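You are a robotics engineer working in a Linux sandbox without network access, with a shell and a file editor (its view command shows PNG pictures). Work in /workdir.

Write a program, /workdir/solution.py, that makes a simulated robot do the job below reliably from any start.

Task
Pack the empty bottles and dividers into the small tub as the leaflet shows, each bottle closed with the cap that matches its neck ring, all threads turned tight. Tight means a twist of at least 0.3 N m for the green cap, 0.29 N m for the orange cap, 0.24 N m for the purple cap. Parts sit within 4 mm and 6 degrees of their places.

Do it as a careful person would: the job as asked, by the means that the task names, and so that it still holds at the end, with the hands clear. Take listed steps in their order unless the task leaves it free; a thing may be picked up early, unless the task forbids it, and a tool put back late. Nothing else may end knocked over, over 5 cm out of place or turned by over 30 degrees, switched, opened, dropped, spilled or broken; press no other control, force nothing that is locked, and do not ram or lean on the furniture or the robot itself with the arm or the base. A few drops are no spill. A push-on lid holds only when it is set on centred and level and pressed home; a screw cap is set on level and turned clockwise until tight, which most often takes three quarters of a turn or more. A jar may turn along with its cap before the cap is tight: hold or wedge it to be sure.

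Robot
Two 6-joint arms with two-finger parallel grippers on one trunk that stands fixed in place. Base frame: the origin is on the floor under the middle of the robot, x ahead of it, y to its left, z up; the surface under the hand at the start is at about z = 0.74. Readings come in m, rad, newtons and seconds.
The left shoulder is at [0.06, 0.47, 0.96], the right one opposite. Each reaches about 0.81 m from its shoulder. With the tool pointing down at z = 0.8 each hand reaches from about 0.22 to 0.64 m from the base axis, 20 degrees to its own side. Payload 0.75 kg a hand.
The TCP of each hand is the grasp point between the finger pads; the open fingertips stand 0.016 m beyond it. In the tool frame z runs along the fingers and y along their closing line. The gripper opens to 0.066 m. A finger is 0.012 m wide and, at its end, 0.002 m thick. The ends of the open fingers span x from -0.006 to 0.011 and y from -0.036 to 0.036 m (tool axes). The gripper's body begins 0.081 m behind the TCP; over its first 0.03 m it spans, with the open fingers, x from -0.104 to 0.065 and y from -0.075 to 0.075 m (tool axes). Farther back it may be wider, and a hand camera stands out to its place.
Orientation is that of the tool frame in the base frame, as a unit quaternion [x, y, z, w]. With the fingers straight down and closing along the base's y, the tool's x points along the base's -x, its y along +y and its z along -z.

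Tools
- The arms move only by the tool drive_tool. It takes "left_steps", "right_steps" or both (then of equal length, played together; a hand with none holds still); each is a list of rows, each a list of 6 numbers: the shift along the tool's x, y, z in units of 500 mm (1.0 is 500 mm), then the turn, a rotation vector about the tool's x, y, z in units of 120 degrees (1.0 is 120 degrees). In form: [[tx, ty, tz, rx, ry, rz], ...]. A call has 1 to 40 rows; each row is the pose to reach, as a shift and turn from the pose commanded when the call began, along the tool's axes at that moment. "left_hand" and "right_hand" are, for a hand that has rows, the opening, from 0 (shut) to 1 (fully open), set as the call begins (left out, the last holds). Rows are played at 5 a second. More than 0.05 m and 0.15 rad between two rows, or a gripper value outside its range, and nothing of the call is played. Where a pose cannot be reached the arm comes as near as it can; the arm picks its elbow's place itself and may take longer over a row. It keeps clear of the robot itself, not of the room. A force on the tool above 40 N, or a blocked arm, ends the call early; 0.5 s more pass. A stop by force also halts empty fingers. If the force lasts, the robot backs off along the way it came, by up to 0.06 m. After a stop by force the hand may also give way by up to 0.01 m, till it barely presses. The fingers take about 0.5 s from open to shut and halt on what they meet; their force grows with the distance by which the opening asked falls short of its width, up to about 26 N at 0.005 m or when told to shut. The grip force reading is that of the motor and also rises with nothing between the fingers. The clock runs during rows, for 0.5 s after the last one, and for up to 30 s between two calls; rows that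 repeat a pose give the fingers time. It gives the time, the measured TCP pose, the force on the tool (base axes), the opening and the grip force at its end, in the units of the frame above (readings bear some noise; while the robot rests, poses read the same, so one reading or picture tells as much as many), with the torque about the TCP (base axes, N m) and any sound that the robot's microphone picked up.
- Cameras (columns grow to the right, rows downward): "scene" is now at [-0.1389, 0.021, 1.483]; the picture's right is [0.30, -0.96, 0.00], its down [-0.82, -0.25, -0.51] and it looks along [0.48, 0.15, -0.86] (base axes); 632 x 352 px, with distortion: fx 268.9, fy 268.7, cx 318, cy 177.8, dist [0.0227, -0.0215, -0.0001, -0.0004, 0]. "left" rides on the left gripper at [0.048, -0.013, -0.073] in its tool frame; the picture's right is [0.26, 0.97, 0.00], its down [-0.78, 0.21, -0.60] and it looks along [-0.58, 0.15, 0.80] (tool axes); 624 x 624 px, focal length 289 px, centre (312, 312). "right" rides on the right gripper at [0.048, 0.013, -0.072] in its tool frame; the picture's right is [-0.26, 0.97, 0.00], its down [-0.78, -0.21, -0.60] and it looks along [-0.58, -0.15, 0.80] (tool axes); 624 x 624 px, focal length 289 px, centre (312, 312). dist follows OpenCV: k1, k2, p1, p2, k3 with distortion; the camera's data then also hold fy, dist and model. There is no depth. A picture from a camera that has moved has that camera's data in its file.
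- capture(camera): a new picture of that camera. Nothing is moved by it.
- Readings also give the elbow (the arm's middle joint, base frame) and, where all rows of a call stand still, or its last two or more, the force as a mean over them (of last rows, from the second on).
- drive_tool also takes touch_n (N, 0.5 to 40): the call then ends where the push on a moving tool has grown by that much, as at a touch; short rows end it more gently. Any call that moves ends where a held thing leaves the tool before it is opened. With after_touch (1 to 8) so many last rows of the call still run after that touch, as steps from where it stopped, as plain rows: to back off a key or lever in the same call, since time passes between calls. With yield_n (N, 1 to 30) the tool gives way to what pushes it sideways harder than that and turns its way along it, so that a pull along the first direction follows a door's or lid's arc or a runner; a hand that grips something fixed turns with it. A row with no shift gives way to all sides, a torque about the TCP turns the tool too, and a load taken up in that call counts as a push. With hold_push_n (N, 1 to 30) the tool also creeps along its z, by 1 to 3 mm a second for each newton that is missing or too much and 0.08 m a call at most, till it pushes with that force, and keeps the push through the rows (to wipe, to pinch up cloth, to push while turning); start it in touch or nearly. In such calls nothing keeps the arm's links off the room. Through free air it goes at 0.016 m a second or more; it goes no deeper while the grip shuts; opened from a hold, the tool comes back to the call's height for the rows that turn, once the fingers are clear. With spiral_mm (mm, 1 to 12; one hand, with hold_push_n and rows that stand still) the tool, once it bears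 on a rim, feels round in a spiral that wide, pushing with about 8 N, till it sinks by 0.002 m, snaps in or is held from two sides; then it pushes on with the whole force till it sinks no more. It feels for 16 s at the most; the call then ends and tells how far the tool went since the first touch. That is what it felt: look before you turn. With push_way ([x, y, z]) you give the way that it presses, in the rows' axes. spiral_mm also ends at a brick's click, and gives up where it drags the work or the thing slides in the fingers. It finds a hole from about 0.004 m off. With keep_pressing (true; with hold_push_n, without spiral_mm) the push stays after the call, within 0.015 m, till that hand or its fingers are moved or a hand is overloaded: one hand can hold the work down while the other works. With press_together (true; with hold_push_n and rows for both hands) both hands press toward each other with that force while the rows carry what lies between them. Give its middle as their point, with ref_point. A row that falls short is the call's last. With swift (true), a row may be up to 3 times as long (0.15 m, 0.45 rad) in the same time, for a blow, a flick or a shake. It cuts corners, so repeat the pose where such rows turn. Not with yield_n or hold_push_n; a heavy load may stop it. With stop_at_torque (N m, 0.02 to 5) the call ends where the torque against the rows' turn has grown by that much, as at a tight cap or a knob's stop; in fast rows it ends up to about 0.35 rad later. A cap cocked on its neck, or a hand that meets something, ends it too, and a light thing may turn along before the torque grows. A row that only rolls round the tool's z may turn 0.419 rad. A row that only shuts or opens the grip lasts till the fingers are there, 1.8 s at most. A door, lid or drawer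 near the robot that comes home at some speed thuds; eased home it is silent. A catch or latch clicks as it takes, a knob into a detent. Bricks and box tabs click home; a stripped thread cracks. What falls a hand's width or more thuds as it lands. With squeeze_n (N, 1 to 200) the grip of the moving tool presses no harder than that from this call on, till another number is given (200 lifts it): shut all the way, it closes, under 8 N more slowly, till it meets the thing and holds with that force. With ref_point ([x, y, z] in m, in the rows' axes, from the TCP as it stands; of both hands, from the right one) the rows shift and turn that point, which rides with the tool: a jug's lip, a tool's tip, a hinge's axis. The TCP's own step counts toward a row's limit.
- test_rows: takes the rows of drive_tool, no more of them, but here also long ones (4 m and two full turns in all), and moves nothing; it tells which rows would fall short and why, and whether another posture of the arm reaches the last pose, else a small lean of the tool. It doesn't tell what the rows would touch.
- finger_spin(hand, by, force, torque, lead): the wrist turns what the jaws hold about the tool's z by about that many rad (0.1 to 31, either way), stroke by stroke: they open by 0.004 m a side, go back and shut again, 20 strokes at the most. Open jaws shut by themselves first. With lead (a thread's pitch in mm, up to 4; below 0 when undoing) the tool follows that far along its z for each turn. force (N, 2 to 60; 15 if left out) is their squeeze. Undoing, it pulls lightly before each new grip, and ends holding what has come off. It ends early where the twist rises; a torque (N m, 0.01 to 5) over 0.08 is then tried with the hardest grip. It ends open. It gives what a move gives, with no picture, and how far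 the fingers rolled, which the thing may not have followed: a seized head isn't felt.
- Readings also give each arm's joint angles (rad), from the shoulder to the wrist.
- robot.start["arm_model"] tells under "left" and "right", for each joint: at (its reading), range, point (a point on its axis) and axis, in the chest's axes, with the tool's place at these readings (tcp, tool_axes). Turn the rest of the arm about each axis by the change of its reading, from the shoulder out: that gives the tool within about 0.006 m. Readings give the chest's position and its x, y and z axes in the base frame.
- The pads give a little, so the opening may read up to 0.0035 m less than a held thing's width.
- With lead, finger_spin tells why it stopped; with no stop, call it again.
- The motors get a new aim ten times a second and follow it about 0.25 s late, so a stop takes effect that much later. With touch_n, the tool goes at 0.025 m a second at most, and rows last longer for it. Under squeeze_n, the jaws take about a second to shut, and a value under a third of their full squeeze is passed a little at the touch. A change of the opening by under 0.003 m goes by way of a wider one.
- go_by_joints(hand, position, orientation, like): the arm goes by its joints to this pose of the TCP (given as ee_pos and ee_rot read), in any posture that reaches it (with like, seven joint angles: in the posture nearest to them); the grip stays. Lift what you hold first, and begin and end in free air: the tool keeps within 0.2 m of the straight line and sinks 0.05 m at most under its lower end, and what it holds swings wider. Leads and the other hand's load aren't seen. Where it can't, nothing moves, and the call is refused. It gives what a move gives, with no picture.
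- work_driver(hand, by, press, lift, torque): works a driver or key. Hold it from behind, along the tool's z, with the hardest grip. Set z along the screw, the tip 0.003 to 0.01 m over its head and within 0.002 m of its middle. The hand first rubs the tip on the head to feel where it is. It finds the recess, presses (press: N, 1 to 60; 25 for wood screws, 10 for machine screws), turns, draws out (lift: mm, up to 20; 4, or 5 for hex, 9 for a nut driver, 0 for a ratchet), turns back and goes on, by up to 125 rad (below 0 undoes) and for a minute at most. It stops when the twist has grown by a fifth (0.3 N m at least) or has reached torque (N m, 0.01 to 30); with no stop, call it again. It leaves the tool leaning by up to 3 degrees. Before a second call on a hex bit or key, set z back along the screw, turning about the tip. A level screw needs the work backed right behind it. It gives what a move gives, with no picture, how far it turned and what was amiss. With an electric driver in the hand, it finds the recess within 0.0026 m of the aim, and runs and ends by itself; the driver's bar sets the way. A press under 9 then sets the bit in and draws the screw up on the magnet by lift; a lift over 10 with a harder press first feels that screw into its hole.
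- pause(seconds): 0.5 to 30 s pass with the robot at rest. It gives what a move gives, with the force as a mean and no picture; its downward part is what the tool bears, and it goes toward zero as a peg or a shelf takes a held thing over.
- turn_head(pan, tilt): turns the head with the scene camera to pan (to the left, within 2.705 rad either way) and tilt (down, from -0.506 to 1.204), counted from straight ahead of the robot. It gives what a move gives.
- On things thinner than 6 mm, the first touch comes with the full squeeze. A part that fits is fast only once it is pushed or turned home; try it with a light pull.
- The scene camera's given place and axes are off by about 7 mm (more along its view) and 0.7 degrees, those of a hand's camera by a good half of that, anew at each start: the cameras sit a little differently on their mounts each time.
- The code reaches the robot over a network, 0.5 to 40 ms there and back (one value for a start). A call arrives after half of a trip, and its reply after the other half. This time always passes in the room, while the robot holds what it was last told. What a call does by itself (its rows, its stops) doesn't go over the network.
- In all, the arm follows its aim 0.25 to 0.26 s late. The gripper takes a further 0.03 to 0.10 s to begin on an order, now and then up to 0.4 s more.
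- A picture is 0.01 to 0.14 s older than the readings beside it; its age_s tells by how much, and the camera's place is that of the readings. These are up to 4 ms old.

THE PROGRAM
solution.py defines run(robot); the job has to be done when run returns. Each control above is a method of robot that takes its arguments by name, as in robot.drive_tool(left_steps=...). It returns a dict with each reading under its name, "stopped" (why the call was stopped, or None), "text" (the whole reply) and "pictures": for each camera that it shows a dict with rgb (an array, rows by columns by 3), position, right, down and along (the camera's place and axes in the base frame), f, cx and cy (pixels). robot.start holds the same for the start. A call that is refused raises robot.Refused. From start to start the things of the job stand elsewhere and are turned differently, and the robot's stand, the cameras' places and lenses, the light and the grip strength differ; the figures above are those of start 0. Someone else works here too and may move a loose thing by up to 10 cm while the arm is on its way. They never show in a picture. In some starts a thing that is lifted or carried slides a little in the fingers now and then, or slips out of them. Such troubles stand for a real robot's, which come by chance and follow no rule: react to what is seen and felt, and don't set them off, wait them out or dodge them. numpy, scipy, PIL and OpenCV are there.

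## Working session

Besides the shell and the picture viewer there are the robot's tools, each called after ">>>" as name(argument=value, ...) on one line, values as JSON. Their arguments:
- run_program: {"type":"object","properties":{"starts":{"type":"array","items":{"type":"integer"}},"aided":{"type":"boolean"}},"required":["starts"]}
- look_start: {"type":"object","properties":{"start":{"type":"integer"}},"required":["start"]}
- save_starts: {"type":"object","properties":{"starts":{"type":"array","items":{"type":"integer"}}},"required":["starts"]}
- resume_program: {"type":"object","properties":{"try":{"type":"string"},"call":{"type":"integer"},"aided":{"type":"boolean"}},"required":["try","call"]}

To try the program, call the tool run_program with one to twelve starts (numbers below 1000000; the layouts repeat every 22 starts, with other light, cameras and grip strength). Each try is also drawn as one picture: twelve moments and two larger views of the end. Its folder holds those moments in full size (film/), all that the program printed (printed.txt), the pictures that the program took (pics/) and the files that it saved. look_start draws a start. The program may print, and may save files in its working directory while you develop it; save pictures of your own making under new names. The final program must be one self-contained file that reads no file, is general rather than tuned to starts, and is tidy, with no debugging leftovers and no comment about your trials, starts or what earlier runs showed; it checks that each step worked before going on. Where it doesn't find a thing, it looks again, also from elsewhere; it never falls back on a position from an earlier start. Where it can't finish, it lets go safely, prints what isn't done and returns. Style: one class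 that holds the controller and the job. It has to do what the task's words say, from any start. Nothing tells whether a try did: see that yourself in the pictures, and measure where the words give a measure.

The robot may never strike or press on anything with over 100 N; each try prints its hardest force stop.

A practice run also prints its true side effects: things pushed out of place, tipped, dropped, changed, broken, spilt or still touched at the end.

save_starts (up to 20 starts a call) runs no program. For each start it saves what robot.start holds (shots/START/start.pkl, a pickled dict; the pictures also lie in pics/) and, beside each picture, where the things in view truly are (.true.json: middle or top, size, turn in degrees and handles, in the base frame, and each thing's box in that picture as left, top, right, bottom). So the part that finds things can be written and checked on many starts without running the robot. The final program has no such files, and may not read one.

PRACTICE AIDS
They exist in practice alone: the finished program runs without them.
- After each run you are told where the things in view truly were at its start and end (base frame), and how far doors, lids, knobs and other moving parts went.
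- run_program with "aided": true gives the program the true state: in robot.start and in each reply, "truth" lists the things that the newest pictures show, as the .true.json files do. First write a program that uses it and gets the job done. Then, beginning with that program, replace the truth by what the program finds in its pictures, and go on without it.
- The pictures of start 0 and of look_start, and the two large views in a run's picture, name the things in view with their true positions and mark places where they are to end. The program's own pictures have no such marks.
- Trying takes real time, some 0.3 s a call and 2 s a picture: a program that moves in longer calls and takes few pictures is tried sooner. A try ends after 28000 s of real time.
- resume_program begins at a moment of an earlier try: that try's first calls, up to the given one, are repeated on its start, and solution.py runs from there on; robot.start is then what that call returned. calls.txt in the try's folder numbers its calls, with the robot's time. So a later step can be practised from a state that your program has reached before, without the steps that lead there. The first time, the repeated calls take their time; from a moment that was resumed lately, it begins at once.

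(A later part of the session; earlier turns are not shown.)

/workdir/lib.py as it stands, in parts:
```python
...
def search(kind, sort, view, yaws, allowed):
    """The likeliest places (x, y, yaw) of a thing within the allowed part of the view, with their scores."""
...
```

>>> run_program(starts=[1,2,3,6,7,8,10,11,12,13,14,15], aided=true)

```text
start 1: the program ran to its end; ended at 1808 s after 1089 calls; force stops 0; side effects: none; picture: runs/026_start1/film.png
truly, at the start (base frame, m): small tub middle [0.621, 0.108, 0.785], turned 138.0 degrees; long divider middle [0.458, 0.032, 0.796], turned -85.0 degrees; short divider middle [0.386, 0.027, 0.796], turned -85.0 degrees; short divider middle [0.422, 0.03, 0.796], turned -85.0 degrees; small lime bottle middle [0.613, 0.283, 0.767], turned 89.0 degrees; small lime bottle middle [0.627, -0.323, 0.767], turned 95.0 degrees; small peach bottle middle [0.555, -0.189, 0.767], turned -89.0 degrees; small peach bottle middle [0.517, 0.501, 0.767], turned -80.0 degrees; small cherry bottle middle [0.549, 0.378, 0.767], turned 95.0 degrees; small cherry bottle middle [0.582, -0.076, 0.767], turned 89.0 degrees; green cap middle [0.392, -0.191, 0.747], turned -94.0 degrees; green cap middle [0.368, 0.215, 0.747], turned -81.0 degrees; orange cap middle [0.346, 0.444, 0.747], turned -87.0 degrees; orange cap middle [0.396, -0.089, 0.747], turned -83.0 degrees; purple cap middle [0.433, -0.301, 0.747], turned -86.0 degrees; purple cap middle [0.395, 0.386, 0.747], turned -92.0 degrees
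truly, at the end (base frame, m): small tub middle [0.411, -0.194, 0.785], turned -154.0 degrees; long divider middle [0.411, -0.195, 0.792], turned 26.0 degrees; short divider middle [0.441, -0.18, 0.792], turned 116.0 degrees; short divider middle [0.382, -0.209, 0.792], turned 116.0 degrees; small lime bottle middle [0.486, -0.194, 0.838], turned 130.0 degrees; small lime bottle middle [0.456, -0.137, 0.838], turned -103.0 degrees; small peach bottle middle [0.398, -0.163, 0.838], turned -109.0 degrees; small peach bottle middle [0.426, -0.224, 0.838], turned 130.0 degrees; small cherry bottle middle [0.367, -0.25, 0.838], turned 124.0 degrees; small cherry bottle middle [0.337, -0.194, 0.838], turned -70.0 degrees; green cap middle [0.486, -0.194, 0.928], turned -164.0 degrees; green cap middle [0.456, -0.137, 0.928], turned 49.0 degrees; orange cap middle [0.398, -0.163, 0.928], turned -18.0 degrees; orange cap middle [0.426, -0.224, 0.928], turned -171.0 degrees; purple cap middle [0.367, -0.25, 0.928], turned -116.0 degrees; purple cap middle [0.337, -0.194, 0.928], turned 18.0 degrees
Not done: a green cap is not tight.

start 2: the program ran to its end; ended at 2009 s after 1256 calls; force stops 0; side effects: none; picture: runs/026_start2/film.png
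truly, at the start (base frame, m): small tub middle [0.587, 0.053, 0.785], turned 104.0 degrees; long divider middle [0.4, 0.092, 0.796], turned -118.0 degrees; short divider middle [0.337, 0.126, 0.796], turned -118.0 degrees; short divider middle [0.368, 0.109, 0.796], turned -118.0 degrees; small lime bottle middle [0.54, 0.235, 0.767], turned 94.0 degrees; small lime bottle middle [0.537, -0.318, 0.767], turned 90.0 degrees; small peach bottle middle [0.513, -0.222, 0.767], turned -89.0 degrees; small peach bottle middle [0.596, 0.452, 0.767], turned -97.0 degrees; small cherry bottle middle [0.57, 0.327, 0.767], turned 90.0 degrees; small cherry bottle middle [0.563, -0.126, 0.767], turned 88.0 degrees; green cap middle [0.364, -0.258, 0.747], turned -89.0 degrees; green cap middle [0.323, 0.24, 0.747], turned -86.0 degrees; orange cap middle [0.302, 0.41, 0.747], turned -87.0 degrees; orange cap middle [0.307, -0.077, 0.747], turned -100.0 degrees; purple cap middle [0.4, -0.341, 0.747], turned -91.0 degrees; purple cap middle [0.387, 0.34, 0.747], turned -93.0 degrees
truly, at the end (base frame, m): small tub middle [0.405, -0.18, 0.785], turned -162.0 degrees; long divider middle [0.406, -0.18, 0.792], turned 17.0 degrees; short divider middle [0.437, -0.17, 0.792], turned -72.0 degrees; short divider middle [0.375, -0.19, 0.792], turned -72.0 degrees; small lime bottle middle [0.479, -0.188, 0.838], turned 29.0 degrees; small lime bottle middle [0.457, -0.128, 0.838], turned -85.0 degrees; small peach bottle middle [0.396, -0.147, 0.838], turned -69.0 degrees; small peach bottle middle [0.416, -0.209, 0.838], turned 93.0 degrees; small cherry bottle middle [0.355, -0.227, 0.838], turned 83.0 degrees; small cherry bottle middle [0.334, -0.166, 0.838], turned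 -88.0 degrees; green cap middle [0.479, -0.188, 0.928], turned -153.0 degrees; green cap middle [0.457, -0.128, 0.928], turned -20.0 degrees; orange cap middle [0.396, -0.147, 0.928], turned -38.0 degrees; orange cap middle [0.416, -0.209, 0.928], turned 171.0 degrees; purple cap middle [0.355, -0.227, 0.928], turned 135.0 degrees; purple cap middle [0.334, -0.166, 0.928], turned -3.0 degrees
Not done: a green cap is not tight.

start 3: the program ran to its end; ended at 1976 s after 1233 calls; force stops 0; side effects: none; picture: runs/026_start3/film.png
truly, at the start (base frame, m): small tub middle [0.587, -0.052, 0.785], turned 30.0 degrees; long divider middle [0.391, -0.031, 0.796], turned -72.0 degrees; short divider middle [0.322, -0.054, 0.796], turned -72.0 degrees; short divider middle [0.356, -0.043, 0.796], turned -72.0 degrees; small lime bottle middle [0.501, 0.142, 0.767], turned 90.0 degrees; small lime bottle middle [0.53, -0.432, 0.767], turned 90.0 degrees; small peach bottle middle [0.561, -0.328, 0.767], turned -89.0 degrees; small peach bottle middle [0.572, 0.352, 0.767], turned -88.0 degrees; small cherry bottle middle [0.487, 0.23, 0.767], turned 92.0 degrees; small cherry bottle middle [0.509, -0.226, 0.767], turned 89.0 degrees; green cap middle [0.293, -0.338, 0.747], turned -93.0 degrees; green cap middle [0.317, 0.126, 0.747], turned -86.0 degrees; orange cap middle [0.343, 0.303, 0.747], turned -87.0 degrees; orange cap middle [0.369, -0.216, 0.747], turned -91.0 degrees; purple cap middle [0.334, -0.443, 0.747], turned -89.0 degrees; purple cap middle [0.33, 0.239, 0.747], turned -92.0 degrees
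truly, at the end (base frame, m): small tub middle [0.393, 0.166, 0.785], turned 150.0 degrees; long divider middle [0.394, 0.165, 0.792], turned 150.0 degrees; short divider middle [0.421, 0.15, 0.792], turned 60.0 degrees; short divider middle [0.365, 0.181, 0.792], turned 60.0 degrees; small lime bottle middle [0.434, 0.102, 0.838], turned 109.0 degrees; small lime bottle middle [0.467, 0.16, 0.838], turned -78.0 degrees; small peach bottle middle [0.409, 0.191, 0.838], turned -134.0 degrees; small peach bottle middle [0.38, 0.137, 0.838], turned 75.0 degrees; small cherry bottle middle [0.318, 0.17, 0.838], turned 75.0 degrees; small cherry bottle middle [0.354, 0.225, 0.838], turned -104.0 degrees; green cap middle [0.434, 0.102, 0.928], turned -170.0 degrees; green cap middle [0.467, 0.16, 0.928], turned 54.0 degrees; orange cap middle [0.409, 0.191, 0.928], turned 12.0 degrees; orange cap middle [0.38, 0.137, 0.928], turned -159.0 degrees; purple cap middle [0.318, 0.17, 0.928], turned -126.0 degrees; purple cap middle [0.354, 0.225, 0.928], turned -123.0 degrees
Not done: a orange cap is not tight.

start 6: the program ran to its end; ended at 1156 s after 708 calls; force stops 0; side effects: none; picture: runs/026_start6/film.png
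truly, at the start (base frame, m): small tub middle [0.645, -0.084, 0.785], turned 96.0 degrees; long divider middle [0.394, -0.09, 0.796], turned -117.0 degrees; short divider middle [0.33, -0.057, 0.796], turned -117.0 degrees; short divider middle [0.362, -0.074, 0.796], turned -117.0 degrees; small lime bottle middle [0.504, 0.092, 0.767], turned 93.0 degrees; small lime bottle middle [0.57, -0.486, 0.767], turned 94.0 degrees; small peach bottle middle [0.515, -0.381, 0.767], turned -91.0 degrees; small peach bottle middle [0.522, 0.288, 0.767], turned -89.0 degrees; small cherry bottle middle [0.524, 0.185, 0.767], turned 91.0 degrees; small cherry bottle middle [0.492, -0.266, 0.767], turned 86.0 degrees; green cap middle [0.317, -0.397, 0.747], turned -90.0 degrees; green cap middle [0.318, 0.055, 0.747], turned -82.0 degrees; orange cap middle [0.322, 0.258, 0.747], turned -89.0 degrees; orange cap middle [0.306, -0.275, 0.747], turned -92.0 degrees; purple cap middle [0.36, -0.485, 0.747], turned -90.0 degrees; purple cap middle [0.332, 0.205, 0.747], turned -95.0 degrees
truly, at the end (base frame, m): small tub middle [0.397, 0.181, 0.785], turned 156.0 degrees; long divider middle [0.398, 0.181, 0.792], turned -24.0 degrees; short divider middle [0.427, 0.168, 0.792], turned -115.0 degrees; short divider middle [0.368, 0.194, 0.792], turned -114.0 degrees; small lime bottle middle [0.472, 0.182, 0.838], turned -39.0 degrees; small lime bottle middle [0.447, 0.126, 0.838], turned 100.0 degrees; small peach bottle middle [0.386, 0.152, 0.838], turned 46.0 degrees; small peach bottle middle [0.413, 0.208, 0.838], turned -64.0 degrees; small cherry bottle middle [0.353, 0.235, 0.838], turned -101.0 degrees; small cherry bottle middle [0.324, 0.176, 0.838],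 turned 71.0 degrees; green cap middle [0.317, -0.397, 0.747], turned -90.0 degrees; green cap middle [0.654, 0.321, 0.747], turned 178.0 degrees; orange cap middle [0.551, 0.506, 0.747], turned -104.0 degrees; orange cap middle [0.306, -0.275, 0.747], turned -92.0 degrees; purple cap middle [0.36, -0.485, 0.747], turned -90.0 degrees; purple cap middle [0.291, 0.37, 0.747], turned -50.0 degrees
Stopped early: a bottle could not be closed with its green cap.
Not done: a green cap is not in its place.
Not done: a orange cap is not in its place.
Not done: a purple cap is not in its place.
Not done: a green cap is not in its place.
Not done: a orange cap is not in its place.
Not done: a purple cap is not in its place.

start 7: the program ran to its end; ended at 695 s after 408 calls; force stops 0; side effects: none; picture: runs/026_start7/film.png
truly, at the start (base frame, m): small tub middle [0.548, -0.003, 0.785], turned 179.0 degrees; long divider middle [0.376, -0.011, 0.796], turned -70.0 degrees; short divider middle [0.309, -0.036, 0.796], turned -70.0 degrees; short divider middle [0.343, -0.023, 0.796], turned -70.0 degrees; small lime bottle middle [0.558, 0.145, 0.767], turned 90.0 degrees; small lime bottle middle [0.648, -0.391, 0.767], turned 99.0 degrees; small peach bottle middle [0.586, -0.24, 0.767], turned -85.0 degrees; small peach bottle middle [0.562, 0.368, 0.767], turned -94.0 degrees; small cherry bottle middle [0.496, 0.258, 0.767], turned 100.0 degrees; small cherry bottle middle [0.569, -0.138, 0.767], turned 93.0 degrees; green cap middle [0.349, -0.335, 0.747], turned -93.0 degrees; green cap middle [0.348, 0.125, 0.747], turned -77.0 degrees; orange cap middle [0.324, 0.373, 0.747], turned -83.0 degrees; orange cap middle [0.294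, -0.172, 0.747], turned -97.0 degrees; purple cap middle [0.438, -0.429, 0.747], turned -81.0 degrees; purple cap middle [0.353, 0.31, 0.747], turned -88.0 degrees
truly, at the end (base frame, m): small tub middle [0.38, 0.169, 0.785], turned 155.0 degrees; long divider middle [0.38, 0.169, 0.792], turned -25.0 degrees; short divider middle [0.41, 0.155, 0.792], turned -115.0 degrees; short divider middle [0.352, 0.183, 0.792], turned -115.0 degrees; small lime bottle middle [0.454, 0.167, 0.838], turned -40.0 degrees; small lime bottle middle [0.424, 0.115, 0.838], turned 60.0 degrees; small peach bottle middle [0.371, 0.141, 0.838], turned 50.0 degrees; small peach bottle middle [0.684, 0.32, 0.767], turned -90.0 degrees; small cherry bottle middle [0.394, 0.491, 0.767], turned -110.0 degrees; small cherry bottle middle [0.569, -0.138, 0.767], turned 93.0 degrees; green cap middle [0.349, -0.335, 0.747], turned -93.0 degrees; green cap middle [0.372, 0.413, 0.747], turned -32.0 degrees; orange cap middle [0.324, 0.373, 0.747], turned -83.0 degrees; orange cap middle [0.294, -0.172, 0.747], turned -97.0 degrees; purple cap middle [0.438, -0.429, 0.747], turned -81.0 degrees; purple cap middle [0.314, 0.445, 0.747], turned -117.0 degrees
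Stopped early: the orange bottle does not go into the tub.
Not done: a orange bottle is not in its place.
Not done: a purple bottle is not in its place.
Not done: a purple bottle is not in its place.
Not done: a green cap is not in its place.
Not done: a orange cap is not in its place.
Not done: a purple cap is not in its place.
Not done: a green cap is not in its place.
Not done: a orange cap is not in its place.
Not done: a purple cap is not in its place.

start 8: the program ran to its end; ended at 1165 s after 725 calls; force stops 0; side effects: none; picture: runs/026_start8/film.png
truly, at the start (base frame, m): small tub middle [0.56, -0.108, 0.785], turned 13.0 degrees; long divider middle [0.387, -0.052, 0.796], turned -97.0 degrees; short divider middle [0.316, -0.042, 0.796], turned -97.0 degrees; short divider middle [0.351, -0.047, 0.796], turned -97.0 degrees; small lime bottle middle [0.568, 0.071, 0.767], turned 92.0 degrees; small lime bottle middle [0.617, -0.489, 0.767], turned 89.0 degrees; small peach bottle middle [0.62, -0.369, 0.767], turned -87.0 degrees; small peach bottle middle [0.573, 0.344, 0.767], turned -85.0 degrees; small cherry bottle middle [0.579, 0.163, 0.767], turned 89.0 degrees; small cherry bottle middle [0.563, -0.265, 0.767], turned 95.0 degrees; green cap middle [0.374, -0.415, 0.747], turned -91.0 degrees; green cap middle [0.416, 0.074, 0.747], turned -87.0 degrees; orange cap middle [0.385, 0.255, 0.747], turned -85.0 degrees; orange cap middle [0.394, -0.231, 0.747], turned -88.0 degrees; purple cap middle [0.391, -0.501, 0.747], turned -92.0 degrees; purple cap middle [0.33, 0.175, 0.747], turned -86.0 degrees
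truly, at the end (base frame, m): small tub middle [0.405, 0.166, 0.785], turned -23.0 degrees; long divider middle [0.405, 0.165, 0.792], turned -23.0 degrees; short divider middle [0.375, 0.179, 0.792], turned -113.0 degrees; short divider middle [0.435, 0.153, 0.792], turned -114.0 degrees; small lime bottle middle [0.357, 0.222, 0.838], turned -38.0 degrees; small lime bottle middle [0.335, 0.163, 0.838], turned 53.0 degrees; small peach bottle middle [0.392, 0.136, 0.838], turned 102.0 degrees; small peach bottle middle [0.416, 0.196, 0.838], turned -99.0 degrees; small cherry bottle middle [0.475, 0.17, 0.838], turned -113.0 degrees; small cherry bottle middle [0.45, 0.111, 0.838], turned 92.0 degrees; green cap middle [0.374, -0.415, 0.747], turned -91.0 degrees; green cap middle [0.577, 0.32, 0.747], turned -152.0 degrees; orange cap middle [0.31, 0.454, 0.747], turned 6.0 degrees; orange cap middle [0.394, -0.231, 0.747], turned -88.0 degrees; purple cap middle [0.391, -0.501, 0.747], turned -92.0 degrees; purple cap middle [0.57, 0.503, 0.747], turned -41.0 degrees
Stopped early: a bottle could not be closed with its green cap.
Not done: a green cap is not in its place.
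Not done: a orange cap is not in its place.
Not done: a purple cap is not in its place.
Not done: a green cap is not in its place.
Not done: a orange cap is not in its place.
Not done: a purple cap is not in its place.

start 10: the program ran to its end; ended at 1729 s after 1011 calls; force stops 0; side effects: none; picture: runs/026_start10/film.png
truly, at the start (base frame, m): small tub middle [0.553, 0.05, 0.785], turned -4.0 degrees; long divider middle [0.378, 0.041, 0.796], turned -96.0 degrees; short divider middle [0.306, 0.048, 0.796], turned -96.0 degrees; short divider middle [0.342, 0.044, 0.796], turned -96.0 degrees; small lime bottle middle [0.521, 0.197, 0.767], turned 89.0 degrees; small lime bottle middle [0.495, -0.379, 0.767], turned 82.0 degrees; small peach bottle middle [0.607, -0.234, 0.767], turned -89.0 degrees; small peach bottle middle [0.562, 0.439, 0.767], turned -79.0 degrees; small cherry bottle middle [0.55, 0.3, 0.767], turned 88.0 degrees; small cherry bottle middle [0.58, -0.106, 0.767], turned 93.0 degrees; green cap middle [0.307, -0.28, 0.747], turned -94.0 degrees; green cap middle [0.366, 0.204, 0.747], turned -94.0 degrees; orange cap middle [0.39, 0.396, 0.747], turned -87.0 degrees; orange cap middle [0.447, -0.153, 0.747], turned -82.0 degrees; purple cap middle [0.352, -0.36, 0.747], turned -93.0 degrees; purple cap middle [0.364, 0.343, 0.747], turned -88.0 degrees
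truly, at the end (base frame, m): small tub middle [0.398, -0.174, 0.785], turned -157.0 degrees; long divider middle [0.398, -0.175, 0.792], turned 23.0 degrees; short divider middle [0.368, -0.187, 0.792], turned 113.0 degrees; short divider middle [0.428, -0.162, 0.792], turned 113.0 degrees; small lime bottle middle [0.351, -0.229, 0.838], turned 112.0 degrees; small lime bottle middle [0.327, -0.169, 0.838], turned -107.0 degrees; small peach bottle middle [0.386, -0.143, 0.838], turned -42.0 degrees; small peach bottle middle [0.413, -0.204, 0.838], turned 148.0 degrees; small cherry bottle middle [0.471, -0.178, 0.838], turned 148.0 degrees; small cherry bottle middle [0.445, -0.118, 0.838], turned -123.0 degrees; green cap middle [0.351, -0.229, 0.928], turned 120.0 degrees; green cap middle [0.327, -0.169, 0.928], turned 76.0 degrees; orange cap middle [0.386, -0.143, 0.928], turned 72.0 degrees; orange cap middle [0.413, -0.204, 0.928], turned 152.0 degrees; purple cap middle [0.471, -0.178, 0.928], turned -170.0 degrees; purple cap middle [0.445, -0.118, 0.928], turned 58.0 degrees

start 11: the program ran to its end; ended at 1793 s after 1083 calls; force stops 0; side effects: none; picture: runs/026_start11/film.png
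truly, at the start (base frame, m): small tub middle [0.523, 0.006, 0.785], turned -90.0 degrees; long divider middle [0.395, 0.026, 0.796], turned -66.0 degrees; short divider middle [0.33, -0.004, 0.796], turned -66.0 degrees; short divider middle [0.362, 0.011, 0.796], turned -66.0 degrees; small lime bottle middle [0.524, 0.184, 0.767], turned 92.0 degrees; small lime bottle middle [0.532, -0.383, 0.767], turned 85.0 degrees; small peach bottle middle [0.54, -0.257, 0.767], turned -87.0 degrees; small peach bottle middle [0.7, 0.378, 0.767], turned -94.0 degrees; small cherry bottle middle [0.536, 0.274, 0.767], turned 90.0 degrees; small cherry bottle middle [0.57, -0.164, 0.767], turned 87.0 degrees; green cap middle [0.331, -0.303, 0.747], turned -91.0 degrees; green cap middle [0.371, 0.192, 0.747], turned -91.0 degrees; orange cap middle [0.303, 0.366, 0.747], turned -85.0 degrees; orange cap middle [0.435, -0.164, 0.747], turned -97.0 degrees; purple cap middle [0.358, -0.392, 0.747], turned -91.0 degrees; purple cap middle [0.401, 0.304, 0.747], turned -94.0 degrees
truly, at the end (base frame, m): small tub middle [0.384, -0.191, 0.785], turned 25.0 degrees; long divider middle [0.385, -0.191, 0.792], turned -155.0 degrees; short divider middle [0.414, -0.176, 0.792], turned 115.0 degrees; short divider middle [0.355, -0.204, 0.792], turned 115.0 degrees; small lime bottle middle [0.458, -0.191, 0.838], turned 131.0 degrees; small lime bottle middle [0.427, -0.133, 0.838], turned -103.0 degrees; small peach bottle middle [0.371, -0.16, 0.838], turned -110.0 degrees; small peach bottle middle [0.397, -0.22, 0.838], turned 99.0 degrees; small cherry bottle middle [0.34, -0.246, 0.838], turned 127.0 degrees; small cherry bottle middle [0.312, -0.187, 0.838],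 turned -67.0 degrees; green cap middle [0.458, -0.191, 0.928], turned -79.0 degrees; green cap middle [0.427, -0.133, 0.928], turned 38.0 degrees; orange cap middle [0.371, -0.16, 0.928], turned 20.0 degrees; orange cap middle [0.397, -0.22, 0.928], turned 130.0 degrees; purple cap middle [0.34, -0.246, 0.928], turned -178.0 degrees; purple cap middle [0.312, -0.187, 0.928], turned 55.0 degrees
Not done: a green cap is not tight.
Not done: a orange cap is not tight.

start 12: the program ran to its end; ended at 1472 s after 845 calls; force stops 0; side effects: none; picture: runs/026_start12/film.png
truly, at the start (base frame, m): small tub middle [0.563, 0.12, 0.785], turned -93.0 degrees; long divider middle [0.384, 0.046, 0.796], turned -82.0 degrees; short divider middle [0.313, 0.036, 0.796], turned -82.0 degrees; short divider middle [0.349, 0.041, 0.796], turned -82.0 degrees; small lime bottle middle [0.564, 0.285, 0.767], turned 90.0 degrees; small lime bottle middle [0.505, -0.304, 0.767], turned 86.0 degrees; small peach bottle middle [0.548, -0.192, 0.767], turned -86.0 degrees; small peach bottle middle [0.459, 0.488, 0.767], turned -80.0 degrees; small cherry bottle middle [0.492, 0.386, 0.767], turned 91.0 degrees; small cherry bottle middle [0.54, -0.064, 0.767], turned 90.0 degrees; green cap middle [0.358, -0.196, 0.747], turned -93.0 degrees; green cap middle [0.327, 0.266, 0.747], turned -90.0 degrees; orange cap middle [0.297, 0.426, 0.747], turned -84.0 degrees; orange cap middle [0.333, -0.101, 0.747], turned -83.0 degrees; purple cap middle [0.333, -0.285, 0.747], turned -90.0 degrees; purple cap middle [0.352, 0.397, 0.747], turned -91.0 degrees
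truly, at the end (base frame, m): small tub middle [0.392, -0.183, 0.785], turned 22.0 degrees; long divider middle [0.392, -0.184, 0.792], turned 21.0 degrees; short divider middle [0.422, -0.172, 0.792], turned 112.0 degrees; short divider middle [0.361, -0.195, 0.792], turned 111.0 degrees; small lime bottle middle [0.463, -0.188, 0.838], turned 130.0 degrees; small lime bottle middle [0.442, -0.13, 0.838], turned -104.0 degrees; small peach bottle middle [0.384, -0.155, 0.838], turned -53.0 degrees; small peach bottle middle [0.399, -0.212, 0.838], turned 96.0 degrees; small cherry bottle middle [0.345, -0.233, 0.838], turned 126.0 degrees; small cherry bottle middle [0.32, -0.178, 0.838], turned -51.0 degrees; green cap middle [0.463, -0.188, 0.928], turned -164.0 degrees; green cap middle [0.303, 0.274, 0.756], turned -30.0 degrees; orange cap middle [0.297, 0.426, 0.747], turned -84.0 degrees; orange cap middle [0.399, -0.212, 0.928], turned 132.0 degrees; purple cap middle [0.345, -0.233, 0.928], turned 87.0 degrees; purple cap middle [0.352, 0.397, 0.747], turned -91.0 degrees
Stopped early: the green cap is nowhere to be seen.
Not done: a green cap is not in its place.
Not done: a orange cap is not in its place.
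Not done: a purple cap is not in its place.

start 13: the program ran to its end; ended at 1119 s after 666 calls; force stops 0; side effects: none; picture: runs/026_start13/film.png
truly, at the start (base frame, m): small tub middle [0.499, 0.002, 0.785], turned -103.0 degrees; long divider middle [0.345, -0.013, 0.796], turned -82.0 degrees; short divider middle [0.274, -0.024, 0.796], turned -82.0 degrees; short divider middle [0.31, -0.018, 0.796], turned -82.0 degrees; small lime bottle middle [0.456, 0.193, 0.767], turned 94.0 degrees; small lime bottle middle [0.485, -0.363, 0.767], turned 92.0 degrees; small peach bottle middle [0.513, -0.269, 0.767], turned -90.0 degrees; small peach bottle middle [0.561, 0.394, 0.767], turned -96.0 degrees; small cherry bottle middle [0.454, 0.287, 0.767], turned 89.0 degrees; small cherry bottle middle [0.447, -0.178, 0.767], turned 90.0 degrees; green cap middle [0.277, -0.298, 0.747], turned -89.0 degrees; green cap middle [0.258, 0.189, 0.747], turned -85.0 degrees; orange cap middle [0.314, 0.367, 0.747], turned -88.0 degrees; orange cap middle [0.276, -0.138, 0.747], turned -99.0 degrees; purple cap middle [0.27, -0.378, 0.747], turned -92.0 degrees; purple cap middle [0.26, 0.283, 0.747], turned -91.0 degrees
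truly, at the end (base frame, m): small tub middle [0.354, 0.184, 0.785], turned -23.0 degrees; long divider middle [0.354, 0.185, 0.792], turned -23.0 degrees; short divider middle [0.383, 0.172, 0.792], turned -113.0 degrees; short divider middle [0.324, 0.197, 0.792], turned -113.0 degrees; small lime bottle middle [0.428, 0.187, 0.838], turned -55.0 degrees; small lime bottle middle [0.399, 0.134, 0.838], turned 54.0 degrees; small peach bottle middle [0.343, 0.153, 0.838], turned 53.0 degrees; small peach bottle middle [0.367, 0.214, 0.838], turned -76.0 degrees; small cherry bottle middle [0.309, 0.237, 0.838], turned -47.0 degrees; small cherry bottle middle [0.283, 0.179, 0.838], turned 73.0 degrees; green cap middle [0.277, -0.298, 0.747], turned -89.0 degrees; orange cap middle [0.314, 0.367, 0.747], turned -88.0 degrees; orange cap middle [0.276, -0.138, 0.747], turned -99.0 degrees; purple cap middle [0.27, -0.378, 0.747], turned -92.0 degrees; purple cap middle [0.329, 0.506, 0.747], turned 13.0 degrees
Stopped early: the green cap is nowhere to be seen.
Not done: a green cap is not in its place.
Not done: a orange cap is not in its place.
Not done: a purple cap is not in its place.
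Not done: a green cap is not in its place.
Not done: a orange cap is not in its place.
Not done: a purple cap is not in its place.

start 14: the program ran to its end; ended at 942 s after 557 calls; force stops 0; side effects: none; picture: runs/026_start14/film.png
truly, at the start (base frame, m): small tub middle [0.609, -0.039, 0.785], turned -86.0 degrees; long divider middle [0.443, -0.117, 0.796], turned -79.0 degrees; short divider middle [0.373, -0.13, 0.796], turned -79.0 degrees; short divider middle [0.408, -0.124, 0.796], turned -79.0 degrees; small lime bottle middle [0.618, 0.144, 0.767], turned 92.0 degrees; small lime bottle middle [0.658, -0.431, 0.767], turned 93.0 degrees; small peach bottle middle [0.594, -0.306, 0.767], turned -92.0 degrees; small peach bottle middle [0.598, 0.328, 0.767], turned -91.0 degrees; small cherry bottle middle [0.582, 0.231, 0.767], turned 90.0 degrees; small cherry bottle middle [0.591, -0.216, 0.767], turned 92.0 degrees; green cap middle [0.427, -0.343, 0.747], turned -91.0 degrees; green cap middle [0.417, 0.116, 0.747], turned -83.0 degrees; orange cap middle [0.41, 0.334, 0.747], turned -90.0 degrees; orange cap middle [0.364, -0.227, 0.747], turned -94.0 degrees; purple cap middle [0.405, -0.435, 0.747], turned -91.0 degrees; purple cap middle [0.382, 0.236, 0.747], turned -89.0 degrees
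truly, at the end (base frame, m): small tub middle [0.419, 0.183, 0.785], turned -31.0 degrees; long divider middle [0.419, 0.183, 0.792], turned -30.0 degrees; short divider middle [0.447, 0.166, 0.792], turned -121.0 degrees; short divider middle [0.391, 0.198, 0.792], turned -121.0 degrees; small lime bottle middle [0.491, 0.176, 0.838], turned -14.0 degrees; small lime bottle middle [0.458, 0.123, 0.838], turned 57.0 degrees; small peach bottle middle [0.404, 0.153, 0.838], turned 55.0 degrees; small peach bottle middle [0.437, 0.209, 0.838], turned -65.0 degrees; small cherry bottle middle [0.379, 0.244, 0.838], turned -45.0 degrees; small cherry bottle middle [0.347, 0.187, 0.838], turned 64.0 degrees; green cap middle [0.427, -0.343, 0.747], turned -91.0 degrees; green cap middle [0.383, 0.504, 0.747], turned -23.0 degrees; orange cap middle [0.41, 0.334, 0.747], turned -90.0 degrees; orange cap middle [0.364, -0.227, 0.747], turned -94.0 degrees; purple cap middle [0.405, -0.435, 0.747], turned -91.0 degrees; purple cap middle [0.345, 0.443, 0.747], turned 2.0 degrees
Stopped early: a bottle could not be closed with its green cap.
Not done: a green cap is not in its place.
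Not done: a orange cap is not in its place.
Not done: a purple cap is not in its place.
Not done: a green cap is not in its place.
Not done: a orange cap is not in its place.
Not done: a purple cap is not in its place.

start 15: the program ran to its end; ended at 1424 s after 882 calls; force stops 0; side effects: empty cherry2 broken; empty cherry2/cap is still touched; picture: runs/026_start15/film.png
truly, at the start (base frame, m): small tub middle [0.504, -0.045, 0.785], turned -92.0 degrees; long divider middle [0.349, -0.088, 0.796], turned -88.0 degrees; short divider middle [0.277, -0.091, 0.796], turned -88.0 degrees; short divider middle [0.313, -0.09, 0.796], turned -88.0 degrees; small lime bottle middle [0.493, 0.138, 0.767], turned 88.0 degrees; small lime bottle middle [0.469, -0.451, 0.767], turned 80.0 degrees; small peach bottle middle [0.399, -0.335, 0.767], turned -100.0 degrees; small peach bottle middle [0.474, 0.345, 0.767], turned -84.0 degrees; small cherry bottle middle [0.492, 0.236, 0.767], turned 90.0 degrees; small cherry bottle middle [0.478, -0.233, 0.767], turned 89.0 degrees; green cap middle [0.268, -0.334, 0.747], turned -95.0 degrees; green cap middle [0.356, 0.136, 0.747], turned -96.0 degrees; orange cap middle [0.309, 0.326, 0.747], turned -98.0 degrees; orange cap middle [0.312, -0.236, 0.747], turned -87.0 degrees; purple cap middle [0.321, -0.432, 0.747], turned -91.0 degrees; purple cap middle [0.298, 0.232, 0.747], turned -92.0 degrees
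truly, at the end (base frame, m): small tub middle [0.344, 0.202, 0.785], turned 153.0 degrees; long divider middle [0.344, 0.2, 0.792], turned -27.0 degrees; short divider middle [0.315, 0.216, 0.792], turned 63.0 degrees; short divider middle [0.373, 0.186, 0.792], turned 63.0 degrees; small lime bottle middle [0.271, 0.199, 0.838], turned 78.0 degrees; small lime bottle middle [0.298, 0.26, 0.838], turned -102.0 degrees; small peach bottle middle [0.361, 0.227, 0.838], turned -132.0 degrees; small peach bottle middle [0.33, 0.175, 0.838], turned 110.0 degrees; small cherry bottle middle [0.385, 0.143, 0.838], turned 82.0 degrees; small cherry bottle middle [0.415, 0.202, 0.838], turned -114.0 degrees; green cap middle [0.434, 0.478, 0.747], turned -47.0 degrees; green cap middle [0.298, 0.26, 0.928], turned 72.0 degrees; orange cap middle [0.361, 0.227, 0.928], turned 147.0 degrees; orange cap middle [0.312, -0.236, 0.747], turned -87.0 degrees; purple cap middle [0.321, -0.432, 0.747], turned -91.0 degrees; purple cap middle [0.131, 0.157, 0.84], turned -49.0 degrees
Stopped early: the neck of the green bottle is out of reach.
Not done: a green cap is not in its place.
Not done: a orange cap is not in its place.
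Not done: a purple cap is not in its place.
```

```bash
cd /workdir
grep -h "checkpoint" runs/026_start10/out.txt | cut -c1-90; cat > lg.sh <<'E'
# lg.sh folder from to [exclude-regex]
awk -F'[][ ]' -v a=$2 -v b=$3 '$2>=a && $2<=b' runs/$1/out.txt | grep -v "^\[[0-9]* t=[0-9.]*\] \(${4:-lower\|candidate}\)" | sed -E 's/ t=[0-9.]+//; s/-?[0-9.]+e-[0-9]+/0/g; s/(\.[0-9])[0-9]{2,}([] ])/\1~\2/g; s/the commanded pose is now the measured one//; s/cap\/bottle yaw/yaws/' | cut -c1-${5:-190}
E
grep "checkpoint bottles" runs/026_start{6,8,14,13,15,12,3}/out.txt | cut -c1-80
```

```text
[56 t=102.6] checkpoint survey call 56 cpu 24.72 wall 13:14:39
[243 t=450.3] checkpoint dividers call 243 cpu 33.61 wall 13:21:40
[486 t=854.5] checkpoint bottles call 486 cpu 51.08 wall 13:33:53
[530 t=923.3] checkpoint cap0green call 530 cpu 51.95 wall 13:36:51
[576 t=997.6] checkpoint cap0orange call 576 cpu 52.91 wall 13:39:59
[628 t=1078.6] checkpoint cap0purple call 628 cpu 53.96 wall 13:43:23
[725 t=1254.9] checkpoint cap1green call 725 cpu 56.71 wall 13:48:48
[805 t=1383.6] checkpoint cap1orange call 805 cpu 58.36 wall 13:53:29
[884 t=1511.2] checkpoint cap1purple call 884 cpu 60.31 wall 13:57:48
runs/026_start6/out.txt:[496 t=881.0] checkpoint bottles call 496 cpu 44.89 wall
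runs/026_start8/out.txt:[498 t=853.7] checkpoint bottles call 498 cpu 48.54 wall
runs/026_start14/out.txt:[465 t=810.8] checkpoint bottles call 465 cpu 43.48 wal
runs/026_start13/out.txt:[487 t=832.6] checkpoint bottles call 487 cpu 47.31 wal
runs/026_start15/out.txt:[458 t=786.0] checkpoint bottles call 458 cpu 44.58 wal
runs/026_start12/out.txt:[505 t=887.9] checkpoint bottles call 505 cpu 48.42 wal
runs/026_start3/out.txt:[491 t=844.0] checkpoint bottles call 491 cpu 47.11 wall
```

```bash
cd /workdir && sed -i 's/; s\/(\\.\[0-9\])\[0-9\]{2,}(\[\] \])\/\\1~\\2\/g//' lg.sh; c=$(grep "checkpoint bottles" runs/026_start14/out.txt | sed 's/.*call \([0-9]*\).*/\1/'); bash lg.sh 026_start14 $c $((c+50)) | head -24
```

```text
[465] spot tub small k107 0.8566 [-0.7 0.4 0.0 0.0 0.0 3.8] | err [6.9 2.7 0.0] tilt 0 yaw 0.6899
[465] sits bottle purple k107 0.798 [-0.8462 0.01903 0.4904] | err [6.3 2.8 0.5] tilt 0 in tub [65.9 -32.2 98.5] true [65.7 -31.7 98.0]
[465] checkpoint bottles call 465 cpu 43.48 wall 13:33:20
[465] aside cap green [0.4089 0.4163 -1.571] [0.389 0.505 -1.571] 4.476
[472] spot cap green k108 0.8889 [0.5341 -0.4877 0 0 0 0] | err [5.4 1.7 0.0] tilt 0
[476] take left cap green width 0.0301 miss [-0.6088 -0.1309 -0.7228 -0.2224 2.802 -2.366]
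[479] held cap green k109 0 0 [0.8421] [0.4868 0.6762 2.227 0.2607 2.537 0] | err [6.5 1.7 -3.7] tilt 0
[484] spot cap green k110 0.8889 [-0.7458 0.9887 0 0 0 0] | err [6.0 2.7 0.0] tilt 0
[484] aside cap green [0.39 0.5057 -1.571] [0.389 0.505 -1.571] 3.777
[486] spot cap green k111 0.8889 [-0.1418 -0.1203 0 0 0 0] | err [5.9 2.9 0.0] tilt 0
[491] take left cap green width 0.0301 miss [-0.2597 -0.2155 0.6853 -0.00559 0.8543 -1.008]
[494] held cap green k112 0 0 [0.8333] [-1.222 0.3555 3.165 -0.2121 1.426 0] | err [6.9 1.8 -3.3] tilt 0
[499] spot cap green k113 0.8889 [-1.843 0.03028 0 0 0 0] | err [6.0 2.8 0.0] tilt 0
[499] aside cap green [0.389 0.5068 -1.571] [0.389 0.505 -1.571] 3.777
[501] spot cap green k114 0.8889 [0.0234 0.09343 0 0 0 0] | err [6.1 2.8 0.0] tilt 0
[504] take left cap green width 0.0301 miss [-1.1 0.2 -1.5 -0.4 3.5 1.7]
[507] held cap green k115 0 0 [0.8421] [-0.6 0.4 2.4 3.9 -9.1 0.0] | err [6.3 1.7 -3.5] tilt 0
[512] spot cap green k116 0.8889 [-0.8384 1.043 0 0 0 0] | err [6.0 2.8 0.0] tilt 0
[512] aside cap green [0.39 0.5058 -1.571] [0.389 0.505 -1.571] 3.784
[514] spot cap green k117 0.8889 [0.3932 -0.03542 0 0 0 0] | err [6.0 2.4 0.0] tilt 0
```

```bash
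cd /workdir && cat > tg.py <<'E'
import sys,re,glob
for f in sorted(glob.glob('runs/'+sys.argv[1]+'/out.txt')):
    print('==',f[5:-8]); line=''
    for l in open(f):
        w=l.split(); 
        if len(w)<3: continue
        y=re.search(r'yaw (\S+) (\S+) wrist (\S+)',l); y=y and [round(float(v)) if v!='None' else 0 for v in y.groups()]
        if w[2]=='hold': line+=f' {w[0]} H w{float(w[3])*1e3:.1f} z{float(w[-1])*1e3:.0f}'
        elif w[2:4]==['cap','down']: line+=f' down({y[0]},{y[1]})'
        elif w[2]=='stroke': line+=f' S{float(w[6]):.0f}{w[7][0]}({y[0]},{y[1]})'
        elif w[2]=='tighten': line+=f' {float(w[4])*100:.0f}/{y[0]-y[1]}'+(f'b{y[1]}' if y[1]!=lastb else '')
        elif w[2]=='closed': print(w[4][:3],line); line=''
        elif w[2]=='!!' and 'torque grew' not in l: line+=' !!'+' '.join(w[3:16])
        if y: lastb=y[1]
    if line: print('...',line)
E
python3 tg.py '026_start1[05]' | cut -c1-420; python3 tg.py '026_start11' | cut -c1-420
```

```text
== 026_start10
gre  [507 H w23.3 z910 down(27,-69) S290T(97,-70) S444F(-57,-67) 24/9b-66 45/8b-67
ora  [549 H w23.3 z910 down(69,-21) S303T(125,-21) S448F(-20,-26) 7/5 20/5b-28 29/4b-30 43/5b-33
pur  [599 H w23.8 z910 down(89,-32) S297T(153,-32) S439F(11,-32) 21/43 44/41b-33
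gre  [690 H w23.1 z911 down(177,-82) S300T(-123,-82) S441F(96,-94) 20/189 28/189b-97 25/187b-98 23/186b-100 27/186b-102 34/184b-103 45/182b-104
ora  [768 H w23.3 z910 down(-176,-20) S298T(-113,-19) S454F(90,-31) 19/121 24/121b-34 27/120b-36 27/117 30/114 39/114b-38 53/114b-41
pur  [848 H w24.4 z910 down(168,-103) down(168,-103) S297T(-129,-103) S463F(65,-116) 20/181 34/180b-117 37/180b-120
== 026_start15
gre  [477 H w23.9 z909 down(-6,101) down(-6,101) down(-8,101) [511 H w23.2 z910 down(-8,100) down(-7,101) S297T(56,101) S439F(-86,87) 19/-174 25/-177 29/-180 36/-183 45/-184b86 29/-185b84 50/-187b83
ora  [585 H w23.2 z908 down(67,62) down(66,62) down(65,62) [627 H w23.4 z910 down(65,61) S297T(133,61) S456F(-26,42) 19/-69 33/-72 25/-75 36/-78 31/-81 38/-82b41
pur  [689 H w23.0 z910 down(148,76) S66F(81,75) [710 H w21.4 z910 down(148,81) down(147,81) down(147,81) [747 H w23.0 z910 down(145,84) S297T(-162,84) S594T(-99,84) !!left None heard: crack [close_bottle screw regrip grip play] S600F(-38,70) 8/-107b69 18/-106b68 24/-105b67 28/-103b65 29/-102b64
...  [860 H w0.0 z908 [872 H w0.0 z907
== 026_start11
gre  [496 H w24.1 z911 down(-168,-42) S302T(-110,-42) S446F(106,-48) 13/154 35/152 46/149
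ora  [547 H w23.1 z909 down(38,-71) S298T(100,-71) S433F(-37,-71) 18/33 35/33b-73 26/33b-76 20/32b-79 29/33b-82 40/32b-84 41/30b-85
pur  [613 H w22.4 z909 down(89,-55) S296T(152,-55) S444F(4,-51) 18/55 27/54b-53 34/54b-56 39/54b-59
gre  [711 H w22.8 z909 down(164,-56) S294T(-130,-56) S441F(82,-59) -1/142b-61 4/141b-63 4/141b-66 14/141b-69 23/141b-71 !!right stopped in row 1 (left hand): the held thing left the tool; 0/141b-76 6/142b-79 7/141b-82 2/142b-85 -2/142b-88 3/141b-91 4/142b-94 0/142b-97 2/141b-99 5/141b-102 7/141b-105 1/142b-109 5/141b-111 6/142b-115 3/142b-118
ora  [830 H w22.4 z909 down(156,-63) S308T(-151,-63) S454F(62,-68) 9/129 18/129b-71 29/129b-73 !!right stopped in row 2 (left hand): the held thing left the tool; -4/129b-78 4/130b-81 6/130b-84 0/130b-87 4/130b-90 6/130b-93 2/130b-96 9/130b-99 8/130b-102 -3/130b-105 1/130b-108 -2/129b-111 0/130b-114 -2/130b-117 -1/130b-120 9/130b-123 0/130b-126
pur  [950 H w23.1 z909 down(161,-51) S298T(-136,-52) S462F(61,-62) 24/122b-61 31/122b-64 44/121b-66
```

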